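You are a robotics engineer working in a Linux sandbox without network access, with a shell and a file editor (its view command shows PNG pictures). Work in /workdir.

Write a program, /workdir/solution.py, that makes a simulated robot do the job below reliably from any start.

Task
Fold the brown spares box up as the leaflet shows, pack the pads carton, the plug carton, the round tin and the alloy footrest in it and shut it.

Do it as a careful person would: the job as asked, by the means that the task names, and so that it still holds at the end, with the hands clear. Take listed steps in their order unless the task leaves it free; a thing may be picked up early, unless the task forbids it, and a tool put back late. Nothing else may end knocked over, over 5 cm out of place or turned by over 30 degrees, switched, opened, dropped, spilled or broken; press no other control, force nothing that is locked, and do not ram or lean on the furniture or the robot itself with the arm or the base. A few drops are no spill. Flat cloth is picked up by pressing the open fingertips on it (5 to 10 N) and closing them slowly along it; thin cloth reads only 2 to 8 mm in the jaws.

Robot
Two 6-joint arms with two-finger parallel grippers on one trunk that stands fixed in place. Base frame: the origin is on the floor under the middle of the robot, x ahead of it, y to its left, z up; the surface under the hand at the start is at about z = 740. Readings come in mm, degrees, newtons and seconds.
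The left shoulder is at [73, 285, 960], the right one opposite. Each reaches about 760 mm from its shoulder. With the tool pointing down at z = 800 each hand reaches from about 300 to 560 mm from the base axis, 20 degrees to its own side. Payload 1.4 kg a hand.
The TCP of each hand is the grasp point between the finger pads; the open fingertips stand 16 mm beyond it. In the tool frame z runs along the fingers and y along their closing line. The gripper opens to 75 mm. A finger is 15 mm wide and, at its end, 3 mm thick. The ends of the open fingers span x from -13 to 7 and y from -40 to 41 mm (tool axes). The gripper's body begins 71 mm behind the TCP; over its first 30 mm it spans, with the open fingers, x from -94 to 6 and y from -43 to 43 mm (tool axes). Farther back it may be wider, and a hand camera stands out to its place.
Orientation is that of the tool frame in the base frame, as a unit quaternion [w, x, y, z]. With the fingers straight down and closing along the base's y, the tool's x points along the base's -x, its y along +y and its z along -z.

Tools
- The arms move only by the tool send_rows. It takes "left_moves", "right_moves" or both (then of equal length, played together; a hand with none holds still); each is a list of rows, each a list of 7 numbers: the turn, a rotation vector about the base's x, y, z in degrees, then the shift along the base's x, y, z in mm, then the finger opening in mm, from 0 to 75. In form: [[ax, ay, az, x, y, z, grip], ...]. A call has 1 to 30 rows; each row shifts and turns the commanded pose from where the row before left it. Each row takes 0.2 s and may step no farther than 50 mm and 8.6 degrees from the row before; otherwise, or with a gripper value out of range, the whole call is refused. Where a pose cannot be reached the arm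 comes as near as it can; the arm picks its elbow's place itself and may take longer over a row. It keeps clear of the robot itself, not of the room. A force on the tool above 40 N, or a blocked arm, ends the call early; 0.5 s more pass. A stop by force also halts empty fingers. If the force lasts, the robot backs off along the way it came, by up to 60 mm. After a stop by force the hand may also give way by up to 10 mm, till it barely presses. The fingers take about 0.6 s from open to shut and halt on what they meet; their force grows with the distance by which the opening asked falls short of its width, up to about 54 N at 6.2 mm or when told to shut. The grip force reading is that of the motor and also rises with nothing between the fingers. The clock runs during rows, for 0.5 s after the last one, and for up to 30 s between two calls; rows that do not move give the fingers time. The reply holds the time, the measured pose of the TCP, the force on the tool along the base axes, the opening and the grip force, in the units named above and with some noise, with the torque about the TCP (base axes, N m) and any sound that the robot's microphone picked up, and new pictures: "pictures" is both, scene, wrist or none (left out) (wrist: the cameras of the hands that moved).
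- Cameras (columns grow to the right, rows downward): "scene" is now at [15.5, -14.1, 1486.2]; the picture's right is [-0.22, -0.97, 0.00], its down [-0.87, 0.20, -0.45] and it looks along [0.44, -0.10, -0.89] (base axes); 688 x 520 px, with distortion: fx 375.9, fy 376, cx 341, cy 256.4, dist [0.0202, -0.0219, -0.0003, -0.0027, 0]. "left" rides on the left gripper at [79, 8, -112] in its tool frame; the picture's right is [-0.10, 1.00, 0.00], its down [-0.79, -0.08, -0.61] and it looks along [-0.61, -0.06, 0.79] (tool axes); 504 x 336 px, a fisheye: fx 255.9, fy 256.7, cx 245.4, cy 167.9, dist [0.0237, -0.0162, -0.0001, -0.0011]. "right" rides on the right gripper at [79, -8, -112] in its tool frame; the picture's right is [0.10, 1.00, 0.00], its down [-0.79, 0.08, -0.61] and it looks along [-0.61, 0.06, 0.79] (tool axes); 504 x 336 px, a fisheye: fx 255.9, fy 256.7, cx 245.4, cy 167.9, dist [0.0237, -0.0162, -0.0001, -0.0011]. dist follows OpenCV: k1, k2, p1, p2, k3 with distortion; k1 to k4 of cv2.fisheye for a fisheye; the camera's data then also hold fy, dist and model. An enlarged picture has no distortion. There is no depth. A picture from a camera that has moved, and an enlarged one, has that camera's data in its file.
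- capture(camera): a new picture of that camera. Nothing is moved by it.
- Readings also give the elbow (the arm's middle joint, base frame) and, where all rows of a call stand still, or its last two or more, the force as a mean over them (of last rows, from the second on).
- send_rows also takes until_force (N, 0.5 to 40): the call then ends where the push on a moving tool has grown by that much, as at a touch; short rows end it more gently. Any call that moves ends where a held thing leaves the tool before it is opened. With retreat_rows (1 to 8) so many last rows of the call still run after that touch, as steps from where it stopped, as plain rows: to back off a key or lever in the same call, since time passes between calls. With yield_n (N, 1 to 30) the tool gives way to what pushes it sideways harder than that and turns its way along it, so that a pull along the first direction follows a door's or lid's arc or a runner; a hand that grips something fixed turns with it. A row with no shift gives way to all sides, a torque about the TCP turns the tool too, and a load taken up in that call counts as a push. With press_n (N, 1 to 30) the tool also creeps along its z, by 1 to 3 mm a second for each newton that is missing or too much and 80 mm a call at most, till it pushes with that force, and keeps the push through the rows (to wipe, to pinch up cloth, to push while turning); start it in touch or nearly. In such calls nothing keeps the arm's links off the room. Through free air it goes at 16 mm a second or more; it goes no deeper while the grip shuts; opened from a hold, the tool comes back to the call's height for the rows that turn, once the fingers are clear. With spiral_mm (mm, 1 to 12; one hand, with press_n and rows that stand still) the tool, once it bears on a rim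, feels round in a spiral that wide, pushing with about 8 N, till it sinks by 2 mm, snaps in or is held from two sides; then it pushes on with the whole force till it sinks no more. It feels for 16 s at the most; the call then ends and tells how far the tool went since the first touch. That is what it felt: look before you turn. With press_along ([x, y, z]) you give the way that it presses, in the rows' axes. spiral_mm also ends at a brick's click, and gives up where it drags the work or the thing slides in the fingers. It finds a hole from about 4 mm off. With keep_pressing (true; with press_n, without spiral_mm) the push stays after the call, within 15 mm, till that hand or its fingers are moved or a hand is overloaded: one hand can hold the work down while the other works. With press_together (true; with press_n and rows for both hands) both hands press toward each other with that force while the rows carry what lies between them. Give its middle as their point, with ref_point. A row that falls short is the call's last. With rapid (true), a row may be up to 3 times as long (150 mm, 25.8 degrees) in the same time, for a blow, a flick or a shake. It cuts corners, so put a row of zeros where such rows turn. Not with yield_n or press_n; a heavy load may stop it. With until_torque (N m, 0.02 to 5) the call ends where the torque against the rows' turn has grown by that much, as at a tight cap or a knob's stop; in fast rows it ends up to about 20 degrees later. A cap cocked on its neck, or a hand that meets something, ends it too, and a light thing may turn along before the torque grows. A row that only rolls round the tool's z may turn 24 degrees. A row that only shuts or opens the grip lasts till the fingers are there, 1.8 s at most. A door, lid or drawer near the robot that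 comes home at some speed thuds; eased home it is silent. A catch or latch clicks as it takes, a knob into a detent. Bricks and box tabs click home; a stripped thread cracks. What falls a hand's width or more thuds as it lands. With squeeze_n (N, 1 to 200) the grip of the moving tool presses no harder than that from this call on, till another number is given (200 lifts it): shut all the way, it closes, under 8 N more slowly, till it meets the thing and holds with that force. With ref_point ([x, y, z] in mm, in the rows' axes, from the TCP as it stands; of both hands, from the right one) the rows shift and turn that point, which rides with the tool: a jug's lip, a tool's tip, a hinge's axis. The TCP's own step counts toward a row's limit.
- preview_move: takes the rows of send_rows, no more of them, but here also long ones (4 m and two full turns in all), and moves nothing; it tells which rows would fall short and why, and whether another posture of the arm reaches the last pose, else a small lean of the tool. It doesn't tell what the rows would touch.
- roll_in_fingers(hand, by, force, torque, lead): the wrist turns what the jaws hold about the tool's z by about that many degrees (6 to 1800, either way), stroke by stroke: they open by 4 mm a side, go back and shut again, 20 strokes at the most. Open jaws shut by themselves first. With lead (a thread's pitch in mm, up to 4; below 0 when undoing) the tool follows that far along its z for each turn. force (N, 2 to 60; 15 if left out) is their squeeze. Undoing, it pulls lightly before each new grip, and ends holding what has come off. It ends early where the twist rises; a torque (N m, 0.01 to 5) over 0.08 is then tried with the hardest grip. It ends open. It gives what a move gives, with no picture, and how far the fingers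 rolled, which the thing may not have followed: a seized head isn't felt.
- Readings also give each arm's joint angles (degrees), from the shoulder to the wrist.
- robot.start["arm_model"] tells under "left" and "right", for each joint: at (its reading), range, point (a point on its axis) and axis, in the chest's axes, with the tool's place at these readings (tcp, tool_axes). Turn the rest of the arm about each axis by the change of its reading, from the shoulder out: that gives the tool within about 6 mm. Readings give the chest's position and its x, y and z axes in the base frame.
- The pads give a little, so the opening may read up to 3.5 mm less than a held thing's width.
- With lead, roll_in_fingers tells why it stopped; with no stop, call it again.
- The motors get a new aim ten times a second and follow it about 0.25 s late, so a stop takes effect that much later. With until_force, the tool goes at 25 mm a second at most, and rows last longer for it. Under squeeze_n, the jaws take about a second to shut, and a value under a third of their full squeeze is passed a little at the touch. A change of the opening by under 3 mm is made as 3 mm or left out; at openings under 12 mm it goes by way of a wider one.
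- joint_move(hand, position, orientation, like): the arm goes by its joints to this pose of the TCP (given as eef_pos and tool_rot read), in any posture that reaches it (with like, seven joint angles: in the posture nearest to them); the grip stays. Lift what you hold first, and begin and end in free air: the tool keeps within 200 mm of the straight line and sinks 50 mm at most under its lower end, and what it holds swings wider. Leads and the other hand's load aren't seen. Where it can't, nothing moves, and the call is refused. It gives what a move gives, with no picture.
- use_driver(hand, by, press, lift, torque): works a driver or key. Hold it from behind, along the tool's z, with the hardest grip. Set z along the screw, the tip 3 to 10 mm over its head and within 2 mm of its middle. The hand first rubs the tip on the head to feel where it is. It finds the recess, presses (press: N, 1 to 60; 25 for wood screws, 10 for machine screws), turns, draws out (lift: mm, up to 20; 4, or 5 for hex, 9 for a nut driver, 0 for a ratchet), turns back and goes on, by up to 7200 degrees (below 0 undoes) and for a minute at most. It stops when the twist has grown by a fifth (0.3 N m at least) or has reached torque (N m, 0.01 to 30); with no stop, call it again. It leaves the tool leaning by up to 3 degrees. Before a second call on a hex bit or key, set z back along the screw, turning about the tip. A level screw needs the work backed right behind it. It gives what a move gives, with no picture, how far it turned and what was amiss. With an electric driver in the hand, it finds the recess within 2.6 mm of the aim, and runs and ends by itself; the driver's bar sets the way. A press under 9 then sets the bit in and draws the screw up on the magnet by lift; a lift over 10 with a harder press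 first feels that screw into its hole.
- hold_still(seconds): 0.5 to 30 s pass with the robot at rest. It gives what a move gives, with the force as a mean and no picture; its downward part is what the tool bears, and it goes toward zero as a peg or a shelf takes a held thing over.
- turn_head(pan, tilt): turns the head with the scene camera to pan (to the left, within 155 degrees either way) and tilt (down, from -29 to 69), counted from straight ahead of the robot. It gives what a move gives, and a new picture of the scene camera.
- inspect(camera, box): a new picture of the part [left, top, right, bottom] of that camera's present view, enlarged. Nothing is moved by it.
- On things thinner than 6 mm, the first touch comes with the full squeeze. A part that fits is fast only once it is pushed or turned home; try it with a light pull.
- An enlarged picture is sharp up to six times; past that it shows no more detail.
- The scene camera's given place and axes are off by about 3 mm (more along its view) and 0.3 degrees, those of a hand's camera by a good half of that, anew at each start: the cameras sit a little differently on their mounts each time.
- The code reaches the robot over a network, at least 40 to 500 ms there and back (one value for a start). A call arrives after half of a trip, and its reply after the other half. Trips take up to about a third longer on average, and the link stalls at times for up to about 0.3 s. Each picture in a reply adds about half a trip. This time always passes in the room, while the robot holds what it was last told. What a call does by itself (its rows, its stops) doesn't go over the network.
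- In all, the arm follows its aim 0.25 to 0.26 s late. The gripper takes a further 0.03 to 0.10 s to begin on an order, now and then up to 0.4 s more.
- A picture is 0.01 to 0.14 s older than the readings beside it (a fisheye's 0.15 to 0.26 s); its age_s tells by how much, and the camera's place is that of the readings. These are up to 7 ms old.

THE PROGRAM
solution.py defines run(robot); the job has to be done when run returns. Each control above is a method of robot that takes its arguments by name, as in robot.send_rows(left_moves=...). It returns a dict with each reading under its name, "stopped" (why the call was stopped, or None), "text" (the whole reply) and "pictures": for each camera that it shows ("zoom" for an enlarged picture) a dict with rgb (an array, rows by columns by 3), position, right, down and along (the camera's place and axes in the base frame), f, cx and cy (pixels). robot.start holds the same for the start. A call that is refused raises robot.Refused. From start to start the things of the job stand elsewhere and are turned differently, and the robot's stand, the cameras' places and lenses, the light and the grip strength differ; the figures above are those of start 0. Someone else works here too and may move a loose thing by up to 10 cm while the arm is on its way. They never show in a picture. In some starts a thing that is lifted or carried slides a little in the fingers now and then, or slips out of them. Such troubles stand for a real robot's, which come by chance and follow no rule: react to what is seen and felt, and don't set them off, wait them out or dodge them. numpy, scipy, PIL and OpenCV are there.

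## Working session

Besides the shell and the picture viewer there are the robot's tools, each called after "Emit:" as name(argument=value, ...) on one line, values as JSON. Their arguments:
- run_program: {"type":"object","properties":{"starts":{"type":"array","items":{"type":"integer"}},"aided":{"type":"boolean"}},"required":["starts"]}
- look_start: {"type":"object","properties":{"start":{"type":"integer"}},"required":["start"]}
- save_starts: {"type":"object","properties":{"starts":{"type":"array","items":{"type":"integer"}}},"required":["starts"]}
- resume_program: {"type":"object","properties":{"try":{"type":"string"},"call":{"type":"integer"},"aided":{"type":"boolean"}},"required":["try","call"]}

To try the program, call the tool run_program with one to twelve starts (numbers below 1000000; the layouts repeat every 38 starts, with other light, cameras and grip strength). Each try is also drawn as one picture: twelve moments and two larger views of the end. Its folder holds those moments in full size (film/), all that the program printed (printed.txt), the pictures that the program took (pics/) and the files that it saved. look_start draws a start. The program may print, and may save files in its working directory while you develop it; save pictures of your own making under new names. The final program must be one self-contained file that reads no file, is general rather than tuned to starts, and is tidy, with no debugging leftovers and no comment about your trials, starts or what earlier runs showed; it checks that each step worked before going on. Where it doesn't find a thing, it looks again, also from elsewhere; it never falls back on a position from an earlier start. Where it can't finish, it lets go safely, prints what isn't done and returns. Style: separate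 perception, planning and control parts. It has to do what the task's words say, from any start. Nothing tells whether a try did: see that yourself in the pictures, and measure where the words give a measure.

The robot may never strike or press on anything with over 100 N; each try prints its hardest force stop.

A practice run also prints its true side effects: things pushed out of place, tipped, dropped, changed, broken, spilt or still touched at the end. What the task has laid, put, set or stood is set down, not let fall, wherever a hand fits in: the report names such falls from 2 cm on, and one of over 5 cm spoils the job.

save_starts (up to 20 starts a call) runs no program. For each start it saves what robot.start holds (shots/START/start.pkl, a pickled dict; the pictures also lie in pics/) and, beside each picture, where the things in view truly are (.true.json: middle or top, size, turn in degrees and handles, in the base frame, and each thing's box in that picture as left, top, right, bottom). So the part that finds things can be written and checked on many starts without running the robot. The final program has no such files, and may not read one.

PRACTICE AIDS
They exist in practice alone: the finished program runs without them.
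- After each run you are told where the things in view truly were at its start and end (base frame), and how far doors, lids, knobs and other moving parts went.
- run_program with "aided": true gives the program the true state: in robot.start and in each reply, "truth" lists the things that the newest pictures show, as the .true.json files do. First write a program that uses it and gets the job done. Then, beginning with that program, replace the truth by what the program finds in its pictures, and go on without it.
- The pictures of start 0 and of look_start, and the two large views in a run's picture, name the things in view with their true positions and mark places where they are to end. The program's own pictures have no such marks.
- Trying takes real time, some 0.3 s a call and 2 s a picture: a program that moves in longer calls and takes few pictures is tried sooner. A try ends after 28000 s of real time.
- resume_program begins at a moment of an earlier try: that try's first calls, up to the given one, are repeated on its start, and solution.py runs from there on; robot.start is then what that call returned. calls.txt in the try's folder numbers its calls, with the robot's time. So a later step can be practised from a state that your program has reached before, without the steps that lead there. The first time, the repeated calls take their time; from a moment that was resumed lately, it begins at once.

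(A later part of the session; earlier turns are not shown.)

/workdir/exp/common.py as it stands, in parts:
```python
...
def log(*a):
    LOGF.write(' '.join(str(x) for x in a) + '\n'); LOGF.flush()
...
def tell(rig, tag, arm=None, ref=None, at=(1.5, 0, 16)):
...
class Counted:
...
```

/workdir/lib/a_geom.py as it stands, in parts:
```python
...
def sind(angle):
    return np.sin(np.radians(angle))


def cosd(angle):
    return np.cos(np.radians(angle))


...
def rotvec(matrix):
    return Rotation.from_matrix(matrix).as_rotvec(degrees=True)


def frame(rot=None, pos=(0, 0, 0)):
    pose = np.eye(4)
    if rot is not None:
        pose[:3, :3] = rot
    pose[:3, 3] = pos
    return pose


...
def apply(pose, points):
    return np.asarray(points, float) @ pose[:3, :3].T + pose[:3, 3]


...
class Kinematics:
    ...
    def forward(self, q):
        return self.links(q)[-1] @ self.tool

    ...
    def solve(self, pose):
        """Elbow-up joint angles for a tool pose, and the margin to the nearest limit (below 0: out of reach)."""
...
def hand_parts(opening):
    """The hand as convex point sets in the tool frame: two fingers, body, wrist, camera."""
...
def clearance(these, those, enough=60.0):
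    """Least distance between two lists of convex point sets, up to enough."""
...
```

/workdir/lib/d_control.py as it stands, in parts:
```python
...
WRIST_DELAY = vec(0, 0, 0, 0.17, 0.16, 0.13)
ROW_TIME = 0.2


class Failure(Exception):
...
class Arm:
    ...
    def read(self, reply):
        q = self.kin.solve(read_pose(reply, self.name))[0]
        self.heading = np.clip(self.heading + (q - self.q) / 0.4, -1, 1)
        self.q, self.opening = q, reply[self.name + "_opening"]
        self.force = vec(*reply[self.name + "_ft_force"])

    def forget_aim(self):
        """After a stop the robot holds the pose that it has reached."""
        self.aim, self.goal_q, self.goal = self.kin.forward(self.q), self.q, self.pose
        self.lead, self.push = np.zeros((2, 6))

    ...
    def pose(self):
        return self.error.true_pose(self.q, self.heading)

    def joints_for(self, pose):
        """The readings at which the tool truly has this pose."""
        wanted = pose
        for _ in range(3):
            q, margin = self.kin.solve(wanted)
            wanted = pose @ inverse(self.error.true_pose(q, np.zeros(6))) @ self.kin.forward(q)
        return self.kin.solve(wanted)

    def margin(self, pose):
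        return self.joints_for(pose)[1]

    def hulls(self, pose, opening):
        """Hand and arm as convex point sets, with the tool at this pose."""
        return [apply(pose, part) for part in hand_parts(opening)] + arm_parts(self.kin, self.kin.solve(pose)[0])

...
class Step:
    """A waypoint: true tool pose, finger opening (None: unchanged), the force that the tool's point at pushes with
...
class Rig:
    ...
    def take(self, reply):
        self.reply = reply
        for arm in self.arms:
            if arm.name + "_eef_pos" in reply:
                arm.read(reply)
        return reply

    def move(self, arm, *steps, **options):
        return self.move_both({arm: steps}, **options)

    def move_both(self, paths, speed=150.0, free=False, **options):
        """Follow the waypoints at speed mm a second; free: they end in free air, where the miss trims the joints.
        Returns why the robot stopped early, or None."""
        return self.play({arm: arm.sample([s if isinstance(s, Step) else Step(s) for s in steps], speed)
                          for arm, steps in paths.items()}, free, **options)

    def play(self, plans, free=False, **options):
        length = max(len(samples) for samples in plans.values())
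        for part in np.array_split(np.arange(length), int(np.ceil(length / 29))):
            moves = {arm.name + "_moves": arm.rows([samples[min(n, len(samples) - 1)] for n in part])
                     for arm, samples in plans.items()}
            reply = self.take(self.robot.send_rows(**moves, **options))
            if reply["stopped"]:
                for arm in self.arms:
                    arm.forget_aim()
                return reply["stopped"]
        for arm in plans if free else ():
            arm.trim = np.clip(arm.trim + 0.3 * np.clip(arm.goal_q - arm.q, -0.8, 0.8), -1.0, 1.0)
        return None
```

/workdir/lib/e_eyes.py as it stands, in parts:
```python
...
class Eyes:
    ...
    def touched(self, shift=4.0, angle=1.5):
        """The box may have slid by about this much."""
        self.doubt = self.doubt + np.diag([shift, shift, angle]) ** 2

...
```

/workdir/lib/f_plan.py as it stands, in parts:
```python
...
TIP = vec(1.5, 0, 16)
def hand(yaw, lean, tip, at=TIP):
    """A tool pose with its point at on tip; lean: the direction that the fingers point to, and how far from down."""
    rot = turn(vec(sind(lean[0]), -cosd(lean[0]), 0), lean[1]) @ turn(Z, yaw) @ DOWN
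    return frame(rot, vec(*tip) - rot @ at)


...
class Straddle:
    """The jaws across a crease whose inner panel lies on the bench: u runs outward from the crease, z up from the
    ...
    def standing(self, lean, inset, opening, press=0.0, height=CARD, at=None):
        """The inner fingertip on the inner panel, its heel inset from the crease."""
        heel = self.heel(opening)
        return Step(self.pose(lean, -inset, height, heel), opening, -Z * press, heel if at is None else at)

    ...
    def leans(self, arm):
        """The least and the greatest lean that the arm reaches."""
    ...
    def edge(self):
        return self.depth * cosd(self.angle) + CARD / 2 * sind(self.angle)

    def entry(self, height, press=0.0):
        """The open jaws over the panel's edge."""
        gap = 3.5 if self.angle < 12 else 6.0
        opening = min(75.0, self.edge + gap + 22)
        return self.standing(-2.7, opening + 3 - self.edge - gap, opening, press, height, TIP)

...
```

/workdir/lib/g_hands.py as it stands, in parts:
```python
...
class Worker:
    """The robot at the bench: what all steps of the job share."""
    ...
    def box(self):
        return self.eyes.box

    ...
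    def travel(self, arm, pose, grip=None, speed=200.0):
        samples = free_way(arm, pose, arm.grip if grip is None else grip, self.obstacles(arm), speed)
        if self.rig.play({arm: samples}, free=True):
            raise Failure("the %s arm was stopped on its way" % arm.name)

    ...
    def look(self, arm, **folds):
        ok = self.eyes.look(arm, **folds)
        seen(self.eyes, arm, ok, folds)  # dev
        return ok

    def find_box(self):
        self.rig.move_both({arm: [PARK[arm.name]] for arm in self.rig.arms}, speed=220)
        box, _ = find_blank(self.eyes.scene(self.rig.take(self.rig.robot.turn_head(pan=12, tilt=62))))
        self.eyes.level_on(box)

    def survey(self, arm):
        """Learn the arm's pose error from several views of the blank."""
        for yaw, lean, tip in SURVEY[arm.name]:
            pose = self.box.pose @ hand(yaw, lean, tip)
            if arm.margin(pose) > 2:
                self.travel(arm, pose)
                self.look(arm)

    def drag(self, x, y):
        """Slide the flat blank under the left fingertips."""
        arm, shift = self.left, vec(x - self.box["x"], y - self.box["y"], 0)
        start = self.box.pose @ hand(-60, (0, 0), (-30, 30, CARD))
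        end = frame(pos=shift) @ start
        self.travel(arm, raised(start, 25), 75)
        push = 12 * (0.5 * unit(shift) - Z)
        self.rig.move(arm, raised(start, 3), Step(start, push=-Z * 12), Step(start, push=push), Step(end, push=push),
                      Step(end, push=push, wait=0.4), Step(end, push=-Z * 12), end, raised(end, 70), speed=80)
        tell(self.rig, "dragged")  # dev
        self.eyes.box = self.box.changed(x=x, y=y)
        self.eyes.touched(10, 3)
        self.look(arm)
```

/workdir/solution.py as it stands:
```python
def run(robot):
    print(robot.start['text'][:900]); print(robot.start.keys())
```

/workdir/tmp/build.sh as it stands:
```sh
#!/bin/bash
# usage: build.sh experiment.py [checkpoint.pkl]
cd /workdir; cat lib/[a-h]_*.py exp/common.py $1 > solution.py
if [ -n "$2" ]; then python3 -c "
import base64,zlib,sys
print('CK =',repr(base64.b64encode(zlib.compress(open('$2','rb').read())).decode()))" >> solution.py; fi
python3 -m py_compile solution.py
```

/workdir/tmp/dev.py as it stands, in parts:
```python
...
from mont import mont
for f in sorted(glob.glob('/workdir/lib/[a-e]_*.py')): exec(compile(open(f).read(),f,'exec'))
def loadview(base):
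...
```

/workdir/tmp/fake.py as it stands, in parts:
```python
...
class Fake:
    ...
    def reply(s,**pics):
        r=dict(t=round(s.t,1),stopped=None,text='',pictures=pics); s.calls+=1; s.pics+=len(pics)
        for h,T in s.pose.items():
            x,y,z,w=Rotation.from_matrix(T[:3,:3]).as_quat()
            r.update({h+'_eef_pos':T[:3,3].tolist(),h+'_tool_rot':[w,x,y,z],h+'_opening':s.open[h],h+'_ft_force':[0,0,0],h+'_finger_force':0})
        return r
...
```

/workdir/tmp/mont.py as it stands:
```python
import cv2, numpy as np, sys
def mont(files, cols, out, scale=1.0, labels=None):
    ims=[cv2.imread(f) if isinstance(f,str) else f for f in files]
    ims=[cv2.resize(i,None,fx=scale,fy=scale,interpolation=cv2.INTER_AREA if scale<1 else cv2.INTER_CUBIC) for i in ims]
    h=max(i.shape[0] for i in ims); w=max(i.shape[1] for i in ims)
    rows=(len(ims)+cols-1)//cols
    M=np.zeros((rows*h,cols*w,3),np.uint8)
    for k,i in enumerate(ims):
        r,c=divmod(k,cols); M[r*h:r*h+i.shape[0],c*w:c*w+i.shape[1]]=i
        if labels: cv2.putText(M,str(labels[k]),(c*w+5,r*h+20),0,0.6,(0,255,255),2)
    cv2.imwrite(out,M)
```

Emit:
resume_program(try="019_start29", call=29)

```text
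start 29: the program ran to its end; ended at 56 s after 0 calls; force stops 0; side effects: spares box is still touched; picture: runs/020_start29/film.png
truly, at the start (base frame, mm): brown spares box middle [438.0, 161.0, 741.0], turned -4.0 degrees; pads carton middle [418.0, -280.0, 750.0], turned -76.0 degrees; brown spares box inside top [438.0, 162.0, 743.0], turned -4.0 degrees; plug carton middle [616.0, -212.0, 750.0], turned -139.0 degrees; round tin middle [504.0, -158.0, 750.0], turned 74.0 degrees; alloy footrest middle [291.0, -259.0, 750.0], turned 166.0 degrees; brown spares box left front ear middle [313.0, 57.0, 741.0], turned to -0.0 degrees (shut 90.0, open 0.0); brown spares box left side middle [320.0, 169.0, 741.0], turned to 0.0 degrees (shut 90.0, open 0.0); brown spares box front wall middle [430.0, 48.0, 741.0], turned to -0.0 degrees (shut 90.0, open 0.0); brown spares box wall top middle [428.0, 18.0, 741.0], turned to -0.0 degrees (shut 90.0, open 0.0); brown spares box inner wall middle [426.0, -12.0, 741.0], turned to -0.0 degrees (shut 90.0, open 0.0); brown spares box left back ear middle [328.0, 281.0, 741.0], turned to 0.0 degrees (shut 90.0, open 0.0); brown spares box back wall middle [446.0, 274.0, 741.0], turned to -0.0 degrees (shut 90.0, open 0.0); brown spares box right front ear middle [548.0, 40.0, 741.0], turned to -0.0 degrees (shut 90.0, open 0.0); brown spares box right side middle [556.0, 152.0, 741.0], turned to 0.0 degrees (shut 90.0, open 0.0); brown spares box right back ear middle [564.0, 265.0, 741.0], turned to 0.0 degrees (shut 90.0, open 0.0)
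truly, at the end (base frame, mm): brown spares box middle [350.0, 147.0, 741.0], turned -7.0 degrees; pads carton middle [418.0, -280.0, 750.0], turned -76.0 degrees; brown spares box inside top [350.0, 149.0, 743.0], turned -7.0 degrees; plug carton middle [616.0, -212.0, 750.0], turned -139.0 degrees; round tin middle [504.0, -158.0, 750.0], turned 74.0 degrees; alloy footrest middle [291.0, -259.0, 750.0], turned 166.0 degrees; brown spares box left side middle [233.0, 162.0, 742.0], turned to 0.3 degrees (shut 90.0, open 0.0); brown spares box left back ear middle [247.0, 274.0, 742.0], turned to 0.2 degrees (shut 90.0, open 0.0); brown spares box left front ear middle [219.0, 51.0, 742.0], turned to 0.0 degrees (shut 90.0, open 0.0); brown spares box back wall middle [364.0, 260.0, 741.0], turned to 0.0 degrees (shut 90.0, open 0.0); brown spares box front wall middle [336.0, 35.0, 742.0], turned to 0.0 degrees (shut 90.0, open 0.0); brown spares box left lid wing middle [271.0, 384.0, 742.0], turned to 0.1 degrees (shut 90.0, open 0.0); brown spares box wall top middle [332.0, 5.0, 742.0], turned to 0.0 degrees (shut 90.0, open 0.0); brown spares box lid middle [378.0, 367.0, 741.0], turned to -0.0 degrees (shut 90.0, open 0.0); brown spares box inner wall middle [329.0, -24.0, 742.0], turned to 0.0 degrees (shut 90.0, open 0.0); brown spares box right side middle [467.0, 133.0, 742.0], turned to 0.2 degrees (shut 90.0, open 0.0)
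truly, parts that move: brown spares box left front ear turns from 90 (shut) to 0 (open) degrees: -0 at the start, -0 to -0 on the way, 0 at the end; brown spares box left side turns from 90 (shut) to 0 (open) degrees: 0 at the start, 0 to 0.3 on the way, 0.3 at the end; brown spares box front wall turns from 90 (shut) to 0 (open) degrees: -0 at the start, -0 to 0.1 on the way, 0 at the end; brown spares box wall top turns from 90 (shut) to 0 (open) degrees: -0 at the start, -0 to -0 on the way, 0 at the end; brown spares box inner wall turns from 90 (shut) to 0 (open) degrees: -0 at the start, -0 to -0 on the way, 0 at the end; brown spares box left back ear turns from 90 (shut) to 0 (open) degrees: 0 at the start, 0 to 0.2 on the way, 0.2 at the end; brown spares box back wall turns from 90 (shut) to 0 (open) degrees: -0 at the start, -0 to 0.1 on the way, 0 at the end; brown spares box right front ear turns from 90 (shut) to 0 (open) degrees: -0 at the start, -0 to 0.2 on the way, 0.1 at the end
t: 56.4
left_eef_pos: [243.8, 188.2, 755.9]
left_tool_rot: [-0.009, 0.766, 0.643, -0.004]
left_ft_force: [-0.1, 1.1, 3.3]
left_moment: [0.09, -0.04, -0.01]
left_opening: 74.5
left_finger_force: 0.2
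left_joint angles: [41.1, 18.9, 0.0, 142.8, 19.4, 89.7, -58.7]
left_elbow: [139.2, 231.0, 1210.1]
left hand out of reach, approached as far as the arm can: row 3 (row 3: the arm would meet the robot's body; short by 5.0 mm and 1.0 degrees)
right_eef_pos: [252.9, -484.2, 999.5]
right_tool_rot: [-0.01, 0.002, 1.0, -0.005]
right_ft_force: [-2.7, 2.8, -2.1]
right_moment: [-0.03, -0.04, -0.08]
right_opening: 75.0
right_finger_force: 0.1
right_joint angles: [-37.3, 6.7, 0.0, 93.3, 80.5, 91.1, -37.1]
right_elbow: [100.1, -330.9, 1221.9]
left joints allow a turn about the tool's z of: [0.0, -190.0]
chest position: [-0.2, 0.3, 960.0]
chest axes: [[1.0, 0.0, 0.0], [0.0, 1.0, 0.0], [0.0, 0.0, 1.0]]
head 
dict_keys(['stopped', 'text', 't', 'left_eef_pos', 'left_tool_rot', 'left_ft_force', 'left_moment', 'left_opening', 'left_finger_force', 'left_joint angles', 'left_elbow', 'left hand out of reach, approached as far as the arm can', 'right_eef_pos', 'right_tool_rot', 'right_ft_force', 'right_moment', 'right_opening', 'right_finger_force', 'right_joint angles', 'right_elbow', "left joints allow a turn about the tool's z of", 'chest position', 'chest axes', 'head pan, tilt', 'pictures', 'arm_model'])
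```

```bash
cd /workdir; cat > exp/e7.py <<'E'
def run(robot):
    job = Worker(Counted(robot)); rig = job.rig
    rig.move_both({arm: [PARK[arm.name]] for arm in rig.arms}, speed=220)
    def ok(a, pose):
        mid = frame(pose[:3, :3], (380, pose[1, 3], 900))
        far = frame(pose[:3, :3], (380, pose[1, 3], pose[2, 3]))
        rows, p = [], a.aim
        for t in (mid, far, pose):
            rows.append([*map(float, rotvec(t[:3, :3] @ p[:3, :3].T)), *map(float, t[:3, 3] - p[:3, 3]), 75.0]); p = t
        r = robot.preview_move(**{a.name + '_moves': rows})
        return r['text']
    log(ok(job.left, hand(-90, (0, 0), (200, 188, 740))))
    log(ok(job.left, hand(-90, (0, 0), (330, 188, 740))))
    for a, yaw, lean, y, z in [(job.left, -90, (0, 0), y, z) for y, z in ((50, 740), (190, 740), (190, 690), (190, 800), (400, 740), (520, 740))] + [(job.left, 0, (0, 0), 100, 740), (job.left, -90, (180, 25), 190, 740), (job.left, -90, (0, 20), 190, 740), (job.right, 90, (0, 0), -50, 740), (job.right, 0, (0, 0), -100, 740), (job.right, 0, (180, 30), -100, 740)]:
        lo, hi = 100, 356; last = ''
        while hi - lo > 4:
            m = (lo + hi) / 2; t = ok(a, hand(yaw, lean, (m, y, z)))
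            if 'short' in t or 'meet' in t: lo = m; last = t
            else: hi = m
        P = hand(yaw, lean, (hi, y, z)); H = a.hulls(P, 75)
        log(a.name, yaw, lean, y, z, 'min x', hi, 'margin %.0f' % a.kin.solve(P)[1], 'body' in last, [(int(h[:, 0].min()), int(h[:, 2].min()), int(h[:, 2].max())) for h in H[1:5]])
E
tmp/build.sh exp/e7.py
```

```text
(no output)
```

Emit:
run_program(starts=[31])

```text
start 31: the program ran to its end; ended at 28 s after 75 calls; force stops 0; side effects: none; picture: runs/021_start31/film.png
truly, at the start (base frame, mm): brown spares box middle [432.0, 77.0, 741.0], turned -3.0 degrees; pads carton middle [396.0, -259.0, 750.0], turned 18.0 degrees; brown spares box inside top [432.0, 79.0, 743.0], turned -3.0 degrees; plug carton middle [460.0, -370.0, 750.0], turned -86.0 degrees; round tin middle [233.0, -145.0, 750.0], turned 157.0 degrees; alloy footrest middle [436.0, -174.0, 750.0], turned -15.0 degrees; brown spares box left side middle [314.0, 84.0, 741.0], turned to 0.0 degrees (shut 90.0, open 0.0); brown spares box left front ear middle [308.0, -29.0, 741.0], turned to -0.0 degrees (shut 90.0, open 0.0); brown spares box left back ear middle [320.0, 196.0, 741.0], turned to 0.0 degrees (shut 90.0, open 0.0); brown spares box front wall middle [426.0, -36.0, 741.0], turned to -0.0 degrees (shut 90.0, open 0.0); brown spares box wall top middle [424.0, -66.0, 741.0], turned to -0.0 degrees (shut 90.0, open 0.0); brown spares box inner wall middle [423.0, -95.0, 741.0], turned to -0.0 degrees (shut 90.0, open 0.0); brown spares box back wall middle [438.0, 191.0, 741.0], turned to -0.0 degrees (shut 90.0, open 0.0); brown spares box left lid wing middle [336.0, 308.0, 741.0], turned to 0.0 degrees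 (shut 90.0, open 0.0); brown spares box right side middle [550.0, 71.0, 741.0], turned to 0.0 degrees (shut 90.0, open 0.0); brown spares box right front ear middle [544.0, -41.0, 741.0], turned to -0.0 degrees (shut 90.0, open 0.0)
truly, at the end (base frame, mm): brown spares box middle [432.0, 77.0, 741.0], turned -3.0 degrees; pads carton middle [396.0, -259.0, 750.0], turned 18.0 degrees; brown spares box inside top [432.0, 79.0, 743.0], turned -3.0 degrees; plug carton middle [460.0, -370.0, 750.0], turned -86.0 degrees; round tin middle [233.0, -145.0, 750.0], turned 157.0 degrees; alloy footrest middle [436.0, -174.0, 750.0], turned -15.0 degrees; brown spares box lid flap middle [449.0, 402.0, 741.0], turned to 0.0 degrees (shut 90.0, open 0.0); brown spares box left lid wing middle [336.0, 308.0, 741.0], turned to 0.0 degrees (shut 90.0, open 0.0); brown spares box lid middle [444.0, 298.0, 741.0], turned to 0.0 degrees (shut 90.0, open 0.0); brown spares box left back ear middle [320.0, 196.0, 741.0], turned to 0.0 degrees (shut 90.0, open 0.0)
truly, parts that move: brown spares box left side turns from 90 (shut) to 0 (open) degrees: 0 at the start, 0 to 0 on the way, 0 at the end; brown spares box left front ear turns from 90 (shut) to 0 (open) degrees: -0 at the start, -0 to -0 on the way, -0 at the end; brown spares box left back ear turns from 90 (shut) to 0 (open) degrees: 0 at the start, 0 to 0 on the way, 0 at the end; brown spares box front wall turns from 90 (shut) to 0 (open) degrees: -0 at the start, -0 to -0 on the way, -0 at the end; brown spares box wall top turns from 90 (shut) to 0 (open) degrees: -0 at the start, -0 to -0 on the way, -0 at the end; brown spares box inner wall turns from 90 (shut) to 0 (open) degrees: -0 at the start, -0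 to -0 on the way, -0 at the end; brown spares box back wall turns from 90 (shut) to 0 (open) degrees: -0 at the start, -0 to -0 on the way, -0 at the end; brown spares box left lid wing turns from 90 (shut) to 0 (open) degrees: 0 at the start, 0 to 0 on the way, 0 at the end
```

```bash
cd /workdir; cut -c1-400 runs/021*/log.txt
```

```text
left hand would fall short: row 3 (row 3: the arm would meet the robot's body; short by 28.0 mm and 0.0 degrees; no clear posture reaches the last pose from here; it does with the tool turned by [0.0, 30.0, 0.0] degrees about the base axes)
every row is in reach
left -90 (0, 0) 50 740 min x 228.0 margin 58 True [(265, 740, 827), (176, 822, 857), (194, 857, 956), (206, 862, 894)]
left -90 (0, 0) 190 740 min x 228.0 margin 30 True [(265, 740, 827), (176, 822, 857), (194, 857, 956), (206, 862, 894)]
left -90 (0, 0) 190 690 min x 208.0 margin 26 True [(245, 690, 777), (156, 772, 807), (174, 807, 906), (186, 812, 844)]
left -90 (0, 0) 190 800 min x 220.0 margin 33 True [(257, 800, 887), (168, 882, 917), (186, 917, 1016), (198, 922, 954)]
left -90 (0, 0) 400 740 min x 228.0 margin 10 True [(265, 740, 827), (176, 822, 857), (194, 857, 956), (206, 862, 894)]
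left -90 (0, 0) 520 740 min x 356 margin -2 False [(393, 740, 827), (304, 822, 857), (322, 857, 956), (334, 862, 894)]
left 0 (0, 0) 100 740 min x 168.0 margin 35 True [(161, 740, 827), (161, 822, 857), (179, 857, 956), (69, 862, 894)]
left -90 (180, 25) 190 740 min x 356 margin 24 False [(389, 722, 803), (343, 792, 868), (374, 831, 950), (387, 841, 888)]
left -90 (0, 20) 190 740 min x 248.0 margin 19 True [(253, 752, 842), (159, 799, 867), (142, 838, 954), (174, 847, 892)]
right 90 (0, 0) -50 740 min x 228.0 margin 58 True [(168, 740, 827), (176, 822, 857), (194, 857, 956), (206, 862, 894)]
right 0 (0, 0) -100 740 min x 168.0 margin 35 True [(161, 740, 827), (161, 822, 857), (179, 857, 956), (69, 862, 894)]
right 0 (180, 30) -100 740 min x 356 margin 7 False [(352, 737, 818), (391, 763, 844), (424, 801, 921), (331, 844, 922)]
```

```bash
cd /workdir; python3 - <<'E'
s=open('lib/d_control.py').read()
s=s.replace('''    def margin(self, pose):
        return self.joints_for(pose)[1]
''','''    def margin(self, pose):
        """Above 0 if the arm reaches the pose without meeting a joint's limit or the robot's stand."""
        q, margin = self.joints_for(pose)
        wrist = apply(self.kin.forward(q), (-44, 0, -60))
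        return min(margin, (wrist[0] - STAND_FRONT) / 2) if wrist[2] < 960 else margin
''')
s=s.replace("ROW_TIME = 0.2\n","ROW_TIME = 0.2\nSTAND_FRONT = 232.0\n")
s=s.replace('''            if reply["stopped"]:
                for arm in self.arms:
                    arm.forget_aim()
                return reply["stopped"]
        for arm in plans if free else ():
            arm.trim = np.clip(arm.trim + 0.3 * np.clip(arm.goal_q - arm.q, -0.8, 0.8), -1.0, 1.0)
        return None
''','''            if reply["stopped"]:
                for arm in self.arms:
                    arm.forget_aim()
                return reply["stopped"]
            if "out of reach" in reply["text"]:
                log("OUT OF REACH", [v for k, v in reply.items() if "out of reach" in k])  # dev
                return self.hold_measured(plans)
        for arm in plans if free else ():
            arm.trim = np.clip(arm.trim + 0.3 * np.clip(arm.goal_q - arm.q, -0.8, 0.8), -1.0, 1.0)
        return None

    def hold_measured(self, arms):
        """After a call that fell short the aim is not known: set it anew a little above the present pose."""
        for arm in arms:
            pose = frame(pos=Z * 15) @ arm.kin.forward(arm.q)
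            x, y, z, w = Rotation.from_matrix(pose[:3, :3]).as_quat()
            try:
                self.take(self.robot.joint_move(hand=arm.name, position=pose[:3, 3].tolist(), orientation=[w, x, y, z],
                                                like=list(self.reply[arm.name + "_joint angles"])))
            except self.robot.Refused as refusal:
                log("REFUSED", refusal)  # dev
                pose = arm.kin.forward(arm.q)
            arm.forget_aim()
            arm.aim = pose
        return "out of reach"
''')
open('lib/d_control.py','w').write(s)

s=open('lib/f_plan.py').read()
a=s.index("    def entry(self, height")
s=s[:a]+'''    def entry(self, height, gap=5.0, lean=-7.0, press=0.0):
        """The open jaws over the panel, the outer finger's tip at this height and gap beyond the edge."""
        opening = min(75.0, self.edge + 32)
        tip = TIP + Y * self.sense * opening / 2
        return Step(self.pose(lean, self.edge + gap, height, tip), opening, -Z * press, tip)

    def stroke(self, top, press):
        """Bring the outer finger against the panel's edge, set the inner one down and tip the hand over it to the
        lean top. The jaws keep closing: the inner fingertip slides to the crease, and its friction sets the squeeze."""
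        opening = self.entry(0).grip
        inset = opening + 3 - self.edge
        steps = [self.entry(4), self.entry(0, press=2), self.entry(0, -4, press=2)]
        heel = self.heel(opening)
        steps += [Step(self.pose(-2.7, -inset - 4, CARD, heel), opening, -Z * press, heel * (1, 0.5, 1))]
        for _ in range(2):
            opening, inset = opening - 3.2, inset - 2.0
            heel = self.heel(opening)
            steps.append(Step(self.pose(-2.7, -inset - 4, CARD, heel), opening, -Z * press, heel * (1, 0.6, 1)))
        steps.append(Step(steps[-1].pose, opening, steps[-1].push))
        overlap = self.depth * sind(self.angle + 2.7)
        for lean in np.linspace(-2.7, top, int(np.ceil((top + 2.7) / 5.9)) + 1)[1:]:
            inset = max(4.5, inset - 3)
            rise = min(overlap + inset * sind(lean), 0.9 * self.depth)
            span = np.sqrt(self.depth ** 2 - rise ** 2) + inset * cosd(lean) - 3
            opening = max(span - 8, min(span - 2.5, opening - 3.1))
            steps.append(self.standing(lean, inset + 4, span, press))
            steps[-1].grip = opening
        return steps

    def let_go(self, lean, opening):
        wide = min(75.0, max(opening + 12, self.depth + 14))
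        return [self.standing(lean, 10, opening, 10), self.standing(lean, 10, wide, 6), self.standing(lean, 10, wide, 6),
                self.standing(lean, 10, wide), self.standing(lean - 6, 8, wide, height=15),
                self.standing(15, 15, wide, height=65), self.viewpoint(wide)]

    def viewpoint(self, opening):
        return self.standing(5, 75, opening, height=75)
'''
open('lib/f_plan.py','w').write(s)
s=open('lib/g_hands.py').read()
s=s.replace('''        start = self.box.pose @ hand(-60''','''        if np.linalg.norm(shift) < 12:
            return
        start = self.box.pose @ hand(-60''')
open('lib/g_hands.py','w').write(s)
E
cat > exp/e6.py <<'E'
def lever(job, name, along, sense, top, press, squeeze):
    a, rig = job.left, job.rig
    S = Straddle(job.box, name, along, sense); top = min(top, S.leans(a)[1])
    rig.move(a, S.entry(45), S.entry(12), speed=120)
    steps = S.stroke(top, press)
    rig.move(a, *steps[:7], speed=60, squeeze_n=squeeze); tell(rig, f'{name} shut {steps[6].grip:.0f}', a, S.frame, S.heel(a.opening))
    rig.move(a, *steps[7:], speed=150); tell(rig, f'   lever {top} {steps[-1].grip:.1f}', a, S.frame, S.heel(a.opening))
    rig.move(a, *S.let_go(top, a.opening), squeeze_n=200)
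    job.eyes.touched(5, 2)
    job.look(a, **{name: (0, 50)})
def run(robot):
    job = Worker(Counted(robot)); job.find_box(); job.survey(job.left); job.drag(375, 150)
    for name, along, sense, press, squeeze in (('far', 20, 1, 19, 30), ('near', 20, -1, 19, 200), ('far_wing', 235, 1, 19, 200), ('near_wing', 235, -1, 15, 30), ('flap', 0, 1, 19, 30)):
        job.travel(job.left, Straddle(job.box, name, along, sense).entry(45).pose, 75); job.look(job.left)
        lever(job, name, along, sense, 50, press, squeeze)
E
tmp/build.sh exp/e6.py && python3 tmp/fake.py 31
```

```text
dry run ended: t 106 calls 49 pics 17
```

Emit:
run_program(starts=[7,29], aided=true)

```text
start 7: the program ran to its end; ended at 114 s after 49 calls; force stops 0; side effects: none; picture: runs/022_start7/film.png
truly, at the start (base frame, mm): brown spares box middle [436.0, 144.0, 741.0], turned -5.0 degrees; pads carton middle [523.0, -240.0, 750.0], turned 156.0 degrees; brown spares box inside top [436.0, 146.0, 743.0], turned -5.0 degrees; plug carton middle [558.0, -116.0, 750.0], turned 81.0 degrees; round tin middle [422.0, -156.0, 750.0], turned -177.0 degrees; alloy footrest middle [232.0, -233.0, 750.0], turned -169.0 degrees; brown spares box left side middle [318.0, 154.0, 741.0], turned to 0.0 degrees (shut 90.0, open 0.0); brown spares box left front ear middle [309.0, 42.0, 741.0], turned to -0.0 degrees (shut 90.0, open 0.0); brown spares box front wall middle [427.0, 31.0, 741.0], turned to -0.0 degrees (shut 90.0, open 0.0); brown spares box wall top middle [425.0, 2.0, 741.0], turned to -0.0 degrees (shut 90.0, open 0.0); brown spares box inner wall middle [422.0, -28.0, 741.0], turned to -0.0 degrees (shut 90.0, open 0.0); brown spares box left back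 ear middle [328.0, 266.0, 741.0], turned to 0.0 degrees (shut 90.0, open 0.0); brown spares box back wall middle [445.0, 257.0, 741.0], turned to -0.0 degrees (shut 90.0, open 0.0); brown spares box right side middle [554.0, 135.0, 741.0], turned to 0.0 degrees (shut 90.0, open 0.0); brown spares box right front ear middle [545.0, 23.0, 741.0], turned to -0.0 degrees (shut 90.0, open 0.0); brown spares box left lid wing middle [347.0, 377.0, 741.0], turned to 0.0 degrees (shut 90.0, open 0.0)
truly, at the end (base frame, mm): brown spares box middle [380.0, 151.0, 742.0], turned -6.0 degrees; pads carton middle [523.0, -240.0, 750.0], turned 156.0 degrees; brown spares box inside top [380.0, 153.0, 743.0], turned -6.0 degrees; plug carton middle [558.0, -116.0, 750.0], turned 81.0 degrees; round tin middle [422.0, -156.0, 750.0], turned -177.0 degrees; alloy footrest middle [232.0, -233.0, 750.0], turned -169.0 degrees; brown spares box lid middle [403.0, 371.0, 741.0], turned to 0.0 degrees (shut 90.0, open 0.0); brown spares box lid flap middle [414.0, 474.0, 743.0], turned to 2.6 degrees (shut 90.0, open 0.0); brown spares box right lid wing middle [510.0, 363.0, 742.0], turned to 1.3 degrees (shut 90.0, open 0.0); brown spares box left lid wing middle [296.0, 386.0, 742.0], turned to 0.5 degrees (shut 90.0, open 0.0); brown spares box back wall middle [392.0, 264.0, 742.0], turned to -0.0 degrees (shut 90.0, open 0.0); brown spares box right back ear middle [509.0, 250.0, 742.0], turned to 0.2 degrees (shut 90.0, open 0.0); brown spares box left back ear middle [274.0, 276.0, 742.0], turned to 0.2 degrees (shut 90.0, open 0.0); brown spares box right side middle [497.0, 139.0, 742.0], turned to 0.7 degrees (shut 90.0, open 0.0); brown spares box left side middle [262.0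, 164.0, 742.0], turned to 0.6 degrees (shut 90.0, open 0.0); brown spares box front wall middle [367.0, 38.0, 742.0], turned to 0.0 degrees (shut 90.0, open 0.0)
truly, parts that move: brown spares box left side turns from 90 (shut) to 0 (open) degrees: 0 at the start, 0 to 0.8 on the way, 0.6 at the end; brown spares box left front ear turns from 90 (shut) to 0 (open) degrees: -0 at the start, -0 to 0.2 on the way, 0.2 at the end; brown spares box front wall turns from 90 (shut) to 0 (open) degrees: -0 at the start, -0 to 0.3 on the way, 0 at the end; brown spares box wall top turns from 90 (shut) to 0 (open) degrees: -0 at the start, -0 to -0 on the way, -0 at the end; brown spares box inner wall turns from 90 (shut) to 0 (open) degrees: -0 at the start, -0 to -0 on the way, -0 at the end; brown spares box left back ear turns from 90 (shut) to 0 (open) degrees: 0 at the start, 0 to 0.2 on the way, 0.2 at the end; brown spares box back wall turns from 90 (shut) to 0 (open) degrees: -0 at the start, -0.1 to 0.1 on the way, -0 at the end; brown spares box right side turns from 90 (shut) to 0 (open) degrees: 0 at the start, 0 to 0.8 on the way, 0.7 at the end

start 29: the program ran to its end; ended at 100 s after 49 calls; force stops 0; side effects: none; picture: runs/022_start29/film.png
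truly, at the start (base frame, mm): brown spares box middle [438.0, 161.0, 741.0], turned -4.0 degrees; pads carton middle [418.0, -280.0, 750.0], turned -76.0 degrees; brown spares box inside top [438.0, 162.0, 743.0], turned -4.0 degrees; plug carton middle [616.0, -212.0, 750.0], turned -139.0 degrees; round tin middle [504.0, -158.0, 750.0], turned 74.0 degrees; alloy footrest middle [291.0, -259.0, 750.0], turned 166.0 degrees; brown spares box left front ear middle [313.0, 57.0, 741.0], turned to -0.0 degrees (shut 90.0, open 0.0); brown spares box left side middle [320.0, 169.0, 741.0], turned to 0.0 degrees (shut 90.0, open 0.0); brown spares box front wall middle [430.0, 48.0, 741.0], turned to -0.0 degrees (shut 90.0, open 0.0); brown spares box wall top middle [428.0, 18.0, 741.0], turned to -0.0 degrees (shut 90.0, open 0.0); brown spares box inner wall middle [426.0, -12.0, 741.0], turned to -0.0 degrees (shut 90.0, open 0.0); brown spares box left back ear middle [328.0, 281.0, 741.0], turned to 0.0 degrees (shut 90.0, open 0.0); brown spares box back wall middle [446.0, 274.0, 741.0], turned to -0.0 degrees (shut 90.0, open 0.0); brown spares box right front ear middle [548.0, 40.0, 741.0], turned to -0.0 degrees (shut 90.0, open 0.0); brown spares box right side middle [556.0, 152.0, 741.0], turned to 0.0 degrees (shut 90.0, open 0.0); brown spares box right back ear middle [564.0, 265.0, 741.0], turned to 0.0 degrees (shut 90.0, open 0.0)
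truly, at the end (base frame, mm): brown spares box middle [375.0, 149.0, 742.0], turned -5.0 degrees; pads carton middle [418.0, -280.0, 750.0], turned -76.0 degrees; brown spares box inside top [375.0, 151.0, 743.0], turned -5.0 degrees; plug carton middle [616.0, -212.0, 750.0], turned -139.0 degrees; round tin middle [504.0, -158.0, 750.0], turned 74.0 degrees; alloy footrest middle [291.0, -259.0, 750.0], turned 166.0 degrees; brown spares box lid middle [394.0, 370.0, 741.0], turned to 0.0 degrees (shut 90.0, open 0.0); brown spares box lid flap middle [404.0, 473.0, 742.0], turned to 0.9 degrees (shut 90.0, open 0.0); brown spares box left lid wing middle [288.0, 383.0, 742.0], turned to 1.4 degrees (shut 90.0, open 0.0); brown spares box right lid wing middle [502.0, 364.0, 742.0], turned to 0.5 degrees (shut 90.0, open 0.0); brown spares box back wall middle [385.0, 262.0, 742.0], turned to -0.0 degrees (shut 90.0, open 0.0); brown spares box left back ear middle [267.0, 272.0, 742.0], turned to 0.1 degrees (shut 90.0, open 0.0); brown spares box right back ear middle [502.0, 251.0, 742.0], turned to 0.2 degrees (shut 90.0, open 0.0); brown spares box left side middle [257.0, 160.0, 742.0], turned to 0.5 degrees (shut 90.0, open 0.0); brown spares box right side middle [492.0, 139.0, 742.0], turned to 0.9 degrees (shut 90.0, open 0.0); brown spares box front wall middle [365.0, 37.0, 742.0], turned to 0.1 degrees (shut 90.0, open 0.0)
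truly, parts that move: brown spares box left front ear turns from 90 (shut) to 0 (open) degrees: -0 at the start, -0 to 0.1 on the way, 0.1 at the end; brown spares box left side turns from 90 (shut) to 0 (open) degrees: 0 at the start, 0 to 0.6 on the way, 0.5 at the end; brown spares box front wall turns from 90 (shut) to 0 (open) degrees: -0 at the start, -0 to 0.3 on the way, 0.1 at the end; brown spares box wall top turns from 90 (shut) to 0 (open) degrees: -0 at the start, -0 to -0 on the way, -0 at the end; brown spares box inner wall turns from 90 (shut) to 0 (open) degrees: -0 at the start, -0 to -0 on the way, -0 at the end; brown spares box left back ear turns from 90 (shut) to 0 (open) degrees: 0 at the start, 0 to 0.1 on the way, 0.1 at the end; brown spares box back wall turns from 90 (shut) to 0 (open) degrees: -0 at the start, -0.1 to 0.1 on the way, -0 at the end; brown spares box right front ear turns from 90 (shut) to 0 (open) degrees: -0 at the start, -0 to -0 on the way, 0 at the end
```

```bash
cd /workdir; for r in runs/022*; do tail -n +5 $r/log.txt | cut -c1-150; done
```

```text
[28.5] dragged | (382 145 741 -6 0)  
   look l True n 139 sup 1.00 miss [-10.   3.  -1.   0.  -0.   2.] box 384 145 -5.7 
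   look l True n 141 sup 1.00 miss [-3.  1. -1.  0. -0. -0.] box 385 145 -5.6 
[36.6] far shut 69 l g 68.2 gF 0 tip [-18 -2 -1] off [ 7 -2 -4] rot [-0 -1 -0] F [-4 2 16] |   
[39.3]  lever 50 44.5 l g 44.9 gF 0 tip [-12 -1 -4] off [ -6 -1 -10] rot [-1 -1 -1] F [-1 0 14] |   
   look l True n 120 sup 1.00 miss [ 5.  1. -0.  0.  0.  1.] box 381 144 -6.3 far 1(0)
   look l True n 143 sup 0.99 miss [-1. -1. -1.  0.  0. -0.] box 381 145 -6.2 
[50.8] near shut 69 l g 68.2 gF 0 tip [-15 -1  0] off [10 -1 -2] rot [1 2 0] F [-3 -3 18] | (379 146 741 -6 0)  
[53.2]  lever 40 45.1 l g 45.3 gF 0 tip [-6 -0 1] off [-1 -0 -4] rot [-0 0 -1] F [-2 0 16] |   
   look l True n 131 sup 1.00 miss [ 2. -1.  1. -0.  0. -0.] box 380 146 -6.2 near 3(0)
   look l True n 166 sup 0.99 miss [ 0. -1. -1.  0.  0.  0.] box 380 146 -6.2 
[64.7] far_wing shut 69 l g 69.6 gF 5 tip [-29  4 -1] off [ 5 4 -3] rot [ 1 -1 -0] F [-4 -0 16] |   
[67.3]  lever 50 38.7 l g 38.2 gF 0 tip [-20  1 -6] off [-13  1 -11] rot [ 1 -0 1] F [-2 -0 15] | (378 144 742 -7 0)  
   look l True n 117 sup 1.00 miss [-1. -3.  0.  0. -0. -0.] box 382 149 -5.7 far_wing -0(0)
   look l True n 162 sup 0.99 miss [-1. -0. -2. -0.  0.  0.] box 382 149 -5.9 
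[78.5] near_wing shut 69 l g 68.0 gF 0 tip [-22  3 -1] off [11 3 -3] rot [-0 2 -0] F [-4 -0 18] |   
[80.9]  lever 42 42.0 l g 42.0 gF 0 tip [-14  3  1] off [-6 3 -3] rot [-1 -0 -1] F [-2 -0 13] | (376 144 742 -6 0)  
   look l True n 119 sup 1.00 miss [ 7.  1.  0. -0. -0. -0.] box 377 147 -5.5 near_wing 1(0)
   look l True n 159 sup 0.98 miss [ 1.  2. -0. -0. -0. -0.] box 377 146 -5.4 
[93.3] flap shut 69 l g 68.2 gF 0 tip [-28  0 -0] off [ 6 0 -3] rot [ 1 -0 -0] F [ 2 2 15] |   
[95.9]  lever 50 38.5 l g 37.4 gF 0 tip [-18  1 -4] off [-11  1 -9] rot [-1 1 -1] F [-0 -3 20] |   
   look l True n 141 sup 1.00 miss [ 3. -2. -0. -0. -0. -1.] box 377 148 -4.6 flap -1(0)
[32.0] dragged | (383 148 741 -7 0)  
   look l True n 138 sup 0.99 miss [-15.   4.  -1.  -0.  -0.   3.] box 388 144 -7.1 
   look l True n 130 sup 1.00 miss [ 0. -1. -0. -0. -0. -0.] box 388 144 -7.0 
[41.3] far shut 69 l g 68.5 gF 0 tip [-17 -3 -1] off [ 8 -2 -3] rot [-0 -1 -0] F [-4 2 15] |   
[44.1]  lever 50 44.5 l g 45.2 gF 0 tip [-12 -2 -2] off [-6 -2 -8] rot [-1 -1 -0] F [-4 -0 17] |   
   look l True n 115 sup 1.00 miss [ 1.  1. -1.  0.  1.  0.] box 387 142 -7.6 far 0(0)
   look l True n 137 sup 0.99 miss [ 1. -2. -1.  0. -0. -0.] box 387 143 -7.5 
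[57.1] near shut 69 l g 69.7 gF 7 tip [-19 -1  2] off [ 7 -1 -1] rot [1 2 0] F [-2 -3 19] | (381 148 741 -7 0)  
[59.9]  lever 44 44.8 l g 45.9 gF 0 tip [-9 -0 1] off [-3 -0 -4] rot [-0 0 -1] F [-0 0 14] |   
   look l True n 127 sup 1.00 miss [ 0. -2. -0. -0. -0. -0.] box 386 145 -7.2 near 0(0)
   look l True n 163 sup 0.99 miss [-0.  1. -1.  0.  0.  0.] box 385 145 -7.4 
[73.0] far_wing shut 69 l g 68.6 gF 0 tip [-28  2 -0] off [ 5 2 -3] rot [ 1 -1 -0] F [-4 -1 14] |   
[75.9]  lever 50 38.7 l g 37.4 gF 0 tip [-15 -0 -4] off [-9 -0 -9] rot [ 0 -1 1] F [-0 0 16] | (386 148 742 -8 0)  
   look l True n 115 sup 1.00 miss [-6. -3. -0.  0. -0. -1.] box 392 147 -6.9 far_wing 0(0)
   look l True n 157 sup 0.98 miss [ 0.  0. -2. -0. -0.  0.] box 392 147 -7.1 
[88.7] near_wing shut 69 l g 68.1 gF 0 tip [-25  4  0] off [ 9 4 -3] rot [-0 2 -0] F [-0 0 16] |   
[91.8]  lever 44 41.8 l g 40.8 gF 0 tip [-16  3  1] off [-8 3 -4] rot [-0 -1 -1] F [-2 -1 11] | (383 148 742 -7 0)  
   look l True n 116 sup 1.00 miss [ 9.  0.  1. -0.  0. -1.] box 386 147 -6.4 near_wing 0(0)
   look l True n 149 sup 0.97 miss [ 3.  1.  0.  0. -0. -0.] box 385 146 -6.3 
[106.0] flap shut 69 l g 69.5 gF 7 tip [-30 -2 -0] off [ 4 -2 -3] rot [ 1 -1 -0] F [ 1 2 15] | (381 149 742 -7 0)  
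[108.9]  lever 50 38.5 l g 37.1 gF 0 tip [-17 -2 -3] off [-11 -2 -8] rot [-1 0 -1] F [-0 -2 19] | flap=3  
   look l True n 130 sup 1.00 miss [ 2. -1. -1. -0.  0. -1.] box 385 147 -5.8 flap -0(3)
```

```bash
cd /workdir; sed -i 's/lib\/\[a-e\]_/lib\/[a-f]_/' tmp/dev.py; sed -i '/^def hand(yaw/,+2d' tmp/viz.py; cat > tmp/search2.py <<'E'
import sys; sys.path.insert(0,'/workdir/tmp')
from viz import *
import itertools
for a in (L,R): a.error.mean[:]=0
def mar(a,P):
    q,m=a.kin.solve(P); w=apply(P,(-44,0,-60))
    return min(m,(w[0]-232)/2)
def sweep(S,lean=-8):
    tip=TIP+Y*S.sense*37.5; out=[]
    for th,r in ((0,S.depth),(60,S.depth-8),(120,S.depth-12),(165,S.depth-12)):
        out.append(S.pose(lean,r*cosd(th),r*sind(th)+1,tip))
    return out
def low(P,g): return min(apply(P,h)[:,2].min() for h in hand_parts(g)[2:])
def search(box,name,centre,hx):
    res=[]
    for pa,ha in ((L,R),(R,L)):
        pushers=[]
        for sense,tilt,al in itertools.product((1,-1),(-35,-20,0,20,35),(25,)):
            S=Straddle(box,name,centre+al*pa.side,sense,tilt); Ps=sweep(S)
            m=min(mar(pa,P) for P in Ps)
            if m>3 and low(Ps[0],75)>755: pushers.append((sense,tilt,m,[pa.hulls(P,75) for P in Ps]))
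        holders=[]
        for yaw,d,l in itertools.product((0,45,90,135,180,-45,-90,-135),(30,60,90,120),(25,40,55)):
            P=box.pose@hand(yaw,(-d*ha.side,l),(hx,centre+25*ha.side,CARD))
            m=mar(ha,P)
            if m>3 and low(P,0)>760: holders.append((yaw,d,l,m,ha.hulls(P,0)))
        for p in pushers:
            for h in holders:
                c=60
                for H in p[3]:
                    c=min(c,clearance(H[2:],h[4],c),clearance(H[:2],h[4][2:],c))
                    if c<10: break
                if c>=10: res.append((round(c),pa.name[0],'sense',p[0],'tilt',p[1],'m',round(p[2]),'| hold yaw',h[0],'dir',h[1],'lean',h[2],'m',round(h[3])))
    res.sort(key=lambda r:-min(r[0],4*r[7]+10,4*r[-1]+10))
    print(name,box['x'],box['y'],len(res))
    for arm in 'lr':
        for r in [r for r in res if r[1]==arm][:3]: print('   ',*r)
if __name__=='__main__':
  for y in (60,):
    search(Box(375,y,0),'near',0,-25); search(Box(375,y,0),'far',0,25)
  for y in (-60,-120):
    search(Box(375,y,0),'near_wing',225,-25); search(Box(375,y,0),'far_wing',225,25)
E
time python3 tmp/search2.py
```

```text
near 375 60 12
    44 l sense -1 tilt -35 m 12 | hold yaw 0 dir 90 lean 40 m 55
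    33 l sense -1 tilt -35 m 12 | hold yaw 0 dir 60 lean 40 m 50
    19 l sense -1 tilt -35 m 12 | hold yaw 0 dir 90 lean 25 m 66
    44 r sense 1 tilt -35 m 12 | hold yaw 0 dir 90 lean 40 m 50
    33 r sense 1 tilt -35 m 12 | hold yaw 0 dir 60 lean 40 m 35
    19 r sense 1 tilt -35 m 12 | hold yaw 0 dir 90 lean 25 m 61
far 375 60 19
    42 l sense 1 tilt -35 m 35 | hold yaw 0 dir 90 lean 40 m 54
    37 l sense -1 tilt 20 m 9 | hold yaw 0 dir 90 lean 40 m 54
    32 l sense 1 tilt -35 m 35 | hold yaw 0 dir 60 lean 40 m 61
    42 r sense -1 tilt -35 m 16 | hold yaw 0 dir 90 lean 40 m 49
    32 r sense -1 tilt -35 m 16 | hold yaw 0 dir 60 lean 40 m 48
    25 r sense -1 tilt -35 m 16 | hold yaw 45 dir 30 lean 40 m 34
near_wing 375 -60 19
    50 l sense 1 tilt 20 m 19 | hold yaw 0 dir 90 lean 40 m 54
    44 l sense -1 tilt -35 m 18 | hold yaw 0 dir 90 lean 40 m 54
    33 l sense 1 tilt 20 m 19 | hold yaw 45 dir 120 lean 40 m 10
    44 r sense 1 tilt -35 m 18 | hold yaw 0 dir 90 lean 40 m 48
    33 r sense 1 tilt -35 m 18 | hold yaw 0 dir 60 lean 40 m 33
    19 r sense 1 tilt -35 m 18 | hold yaw 0 dir 90 lean 25 m 56
far_wing 375 -60 10
    41 l sense 1 tilt -35 m 35 | hold yaw 0 dir 90 lean 40 m 34
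    31 l sense 1 tilt -35 m 35 | hold yaw 0 dir 60 lean 40 m 59
    27 l sense -1 tilt 20 m 27 | hold yaw 0 dir 90 lean 40 m 34
near_wing 375 -120 18
    50 l sense 1 tilt 20 m 9 | hold yaw 0 dir 90 lean 40 m 58
    44 l sense -1 tilt -35 m 18 | hold yaw 0 dir 90 lean 40 m 58
    33 l sense 1 tilt 20 m 9 | hold yaw 45 dir 120 lean 40 m 27
    44 r sense 1 tilt -35 m 18 | hold yaw 0 dir 90 lean 40 m 49
    33 r sense 1 tilt -35 m 18 | hold yaw 0 dir 60 lean 40 m 33
    19 r sense 1 tilt -35 m 18 | hold yaw 0 dir 90 lean 25 m 58
far_wing 375 -120 18
    41 l sense 1 tilt -35 m 44 | hold yaw 0 dir 90 lean 40 m 51
    32 l sense -1 tilt 20 m 17 | hold yaw 0 dir 90 lean 40 m 51
    31 l sense 1 tilt -35 m 44 | hold yaw 0 dir 60 lean 40 m 69
    41 r sense -1 tilt -35 m 11 | hold yaw 0 dir 90 lean 40 m 48
    31 r sense -1 tilt -35 m 11 | hold yaw 0 dir 60 lean 40 m 46
    24 r sense -1 tilt -35 m 11 | hold yaw 45 dir 30 lean 40 m 30
real	0m4.182s
user	0m4.093s
sys	0m0.104s
```

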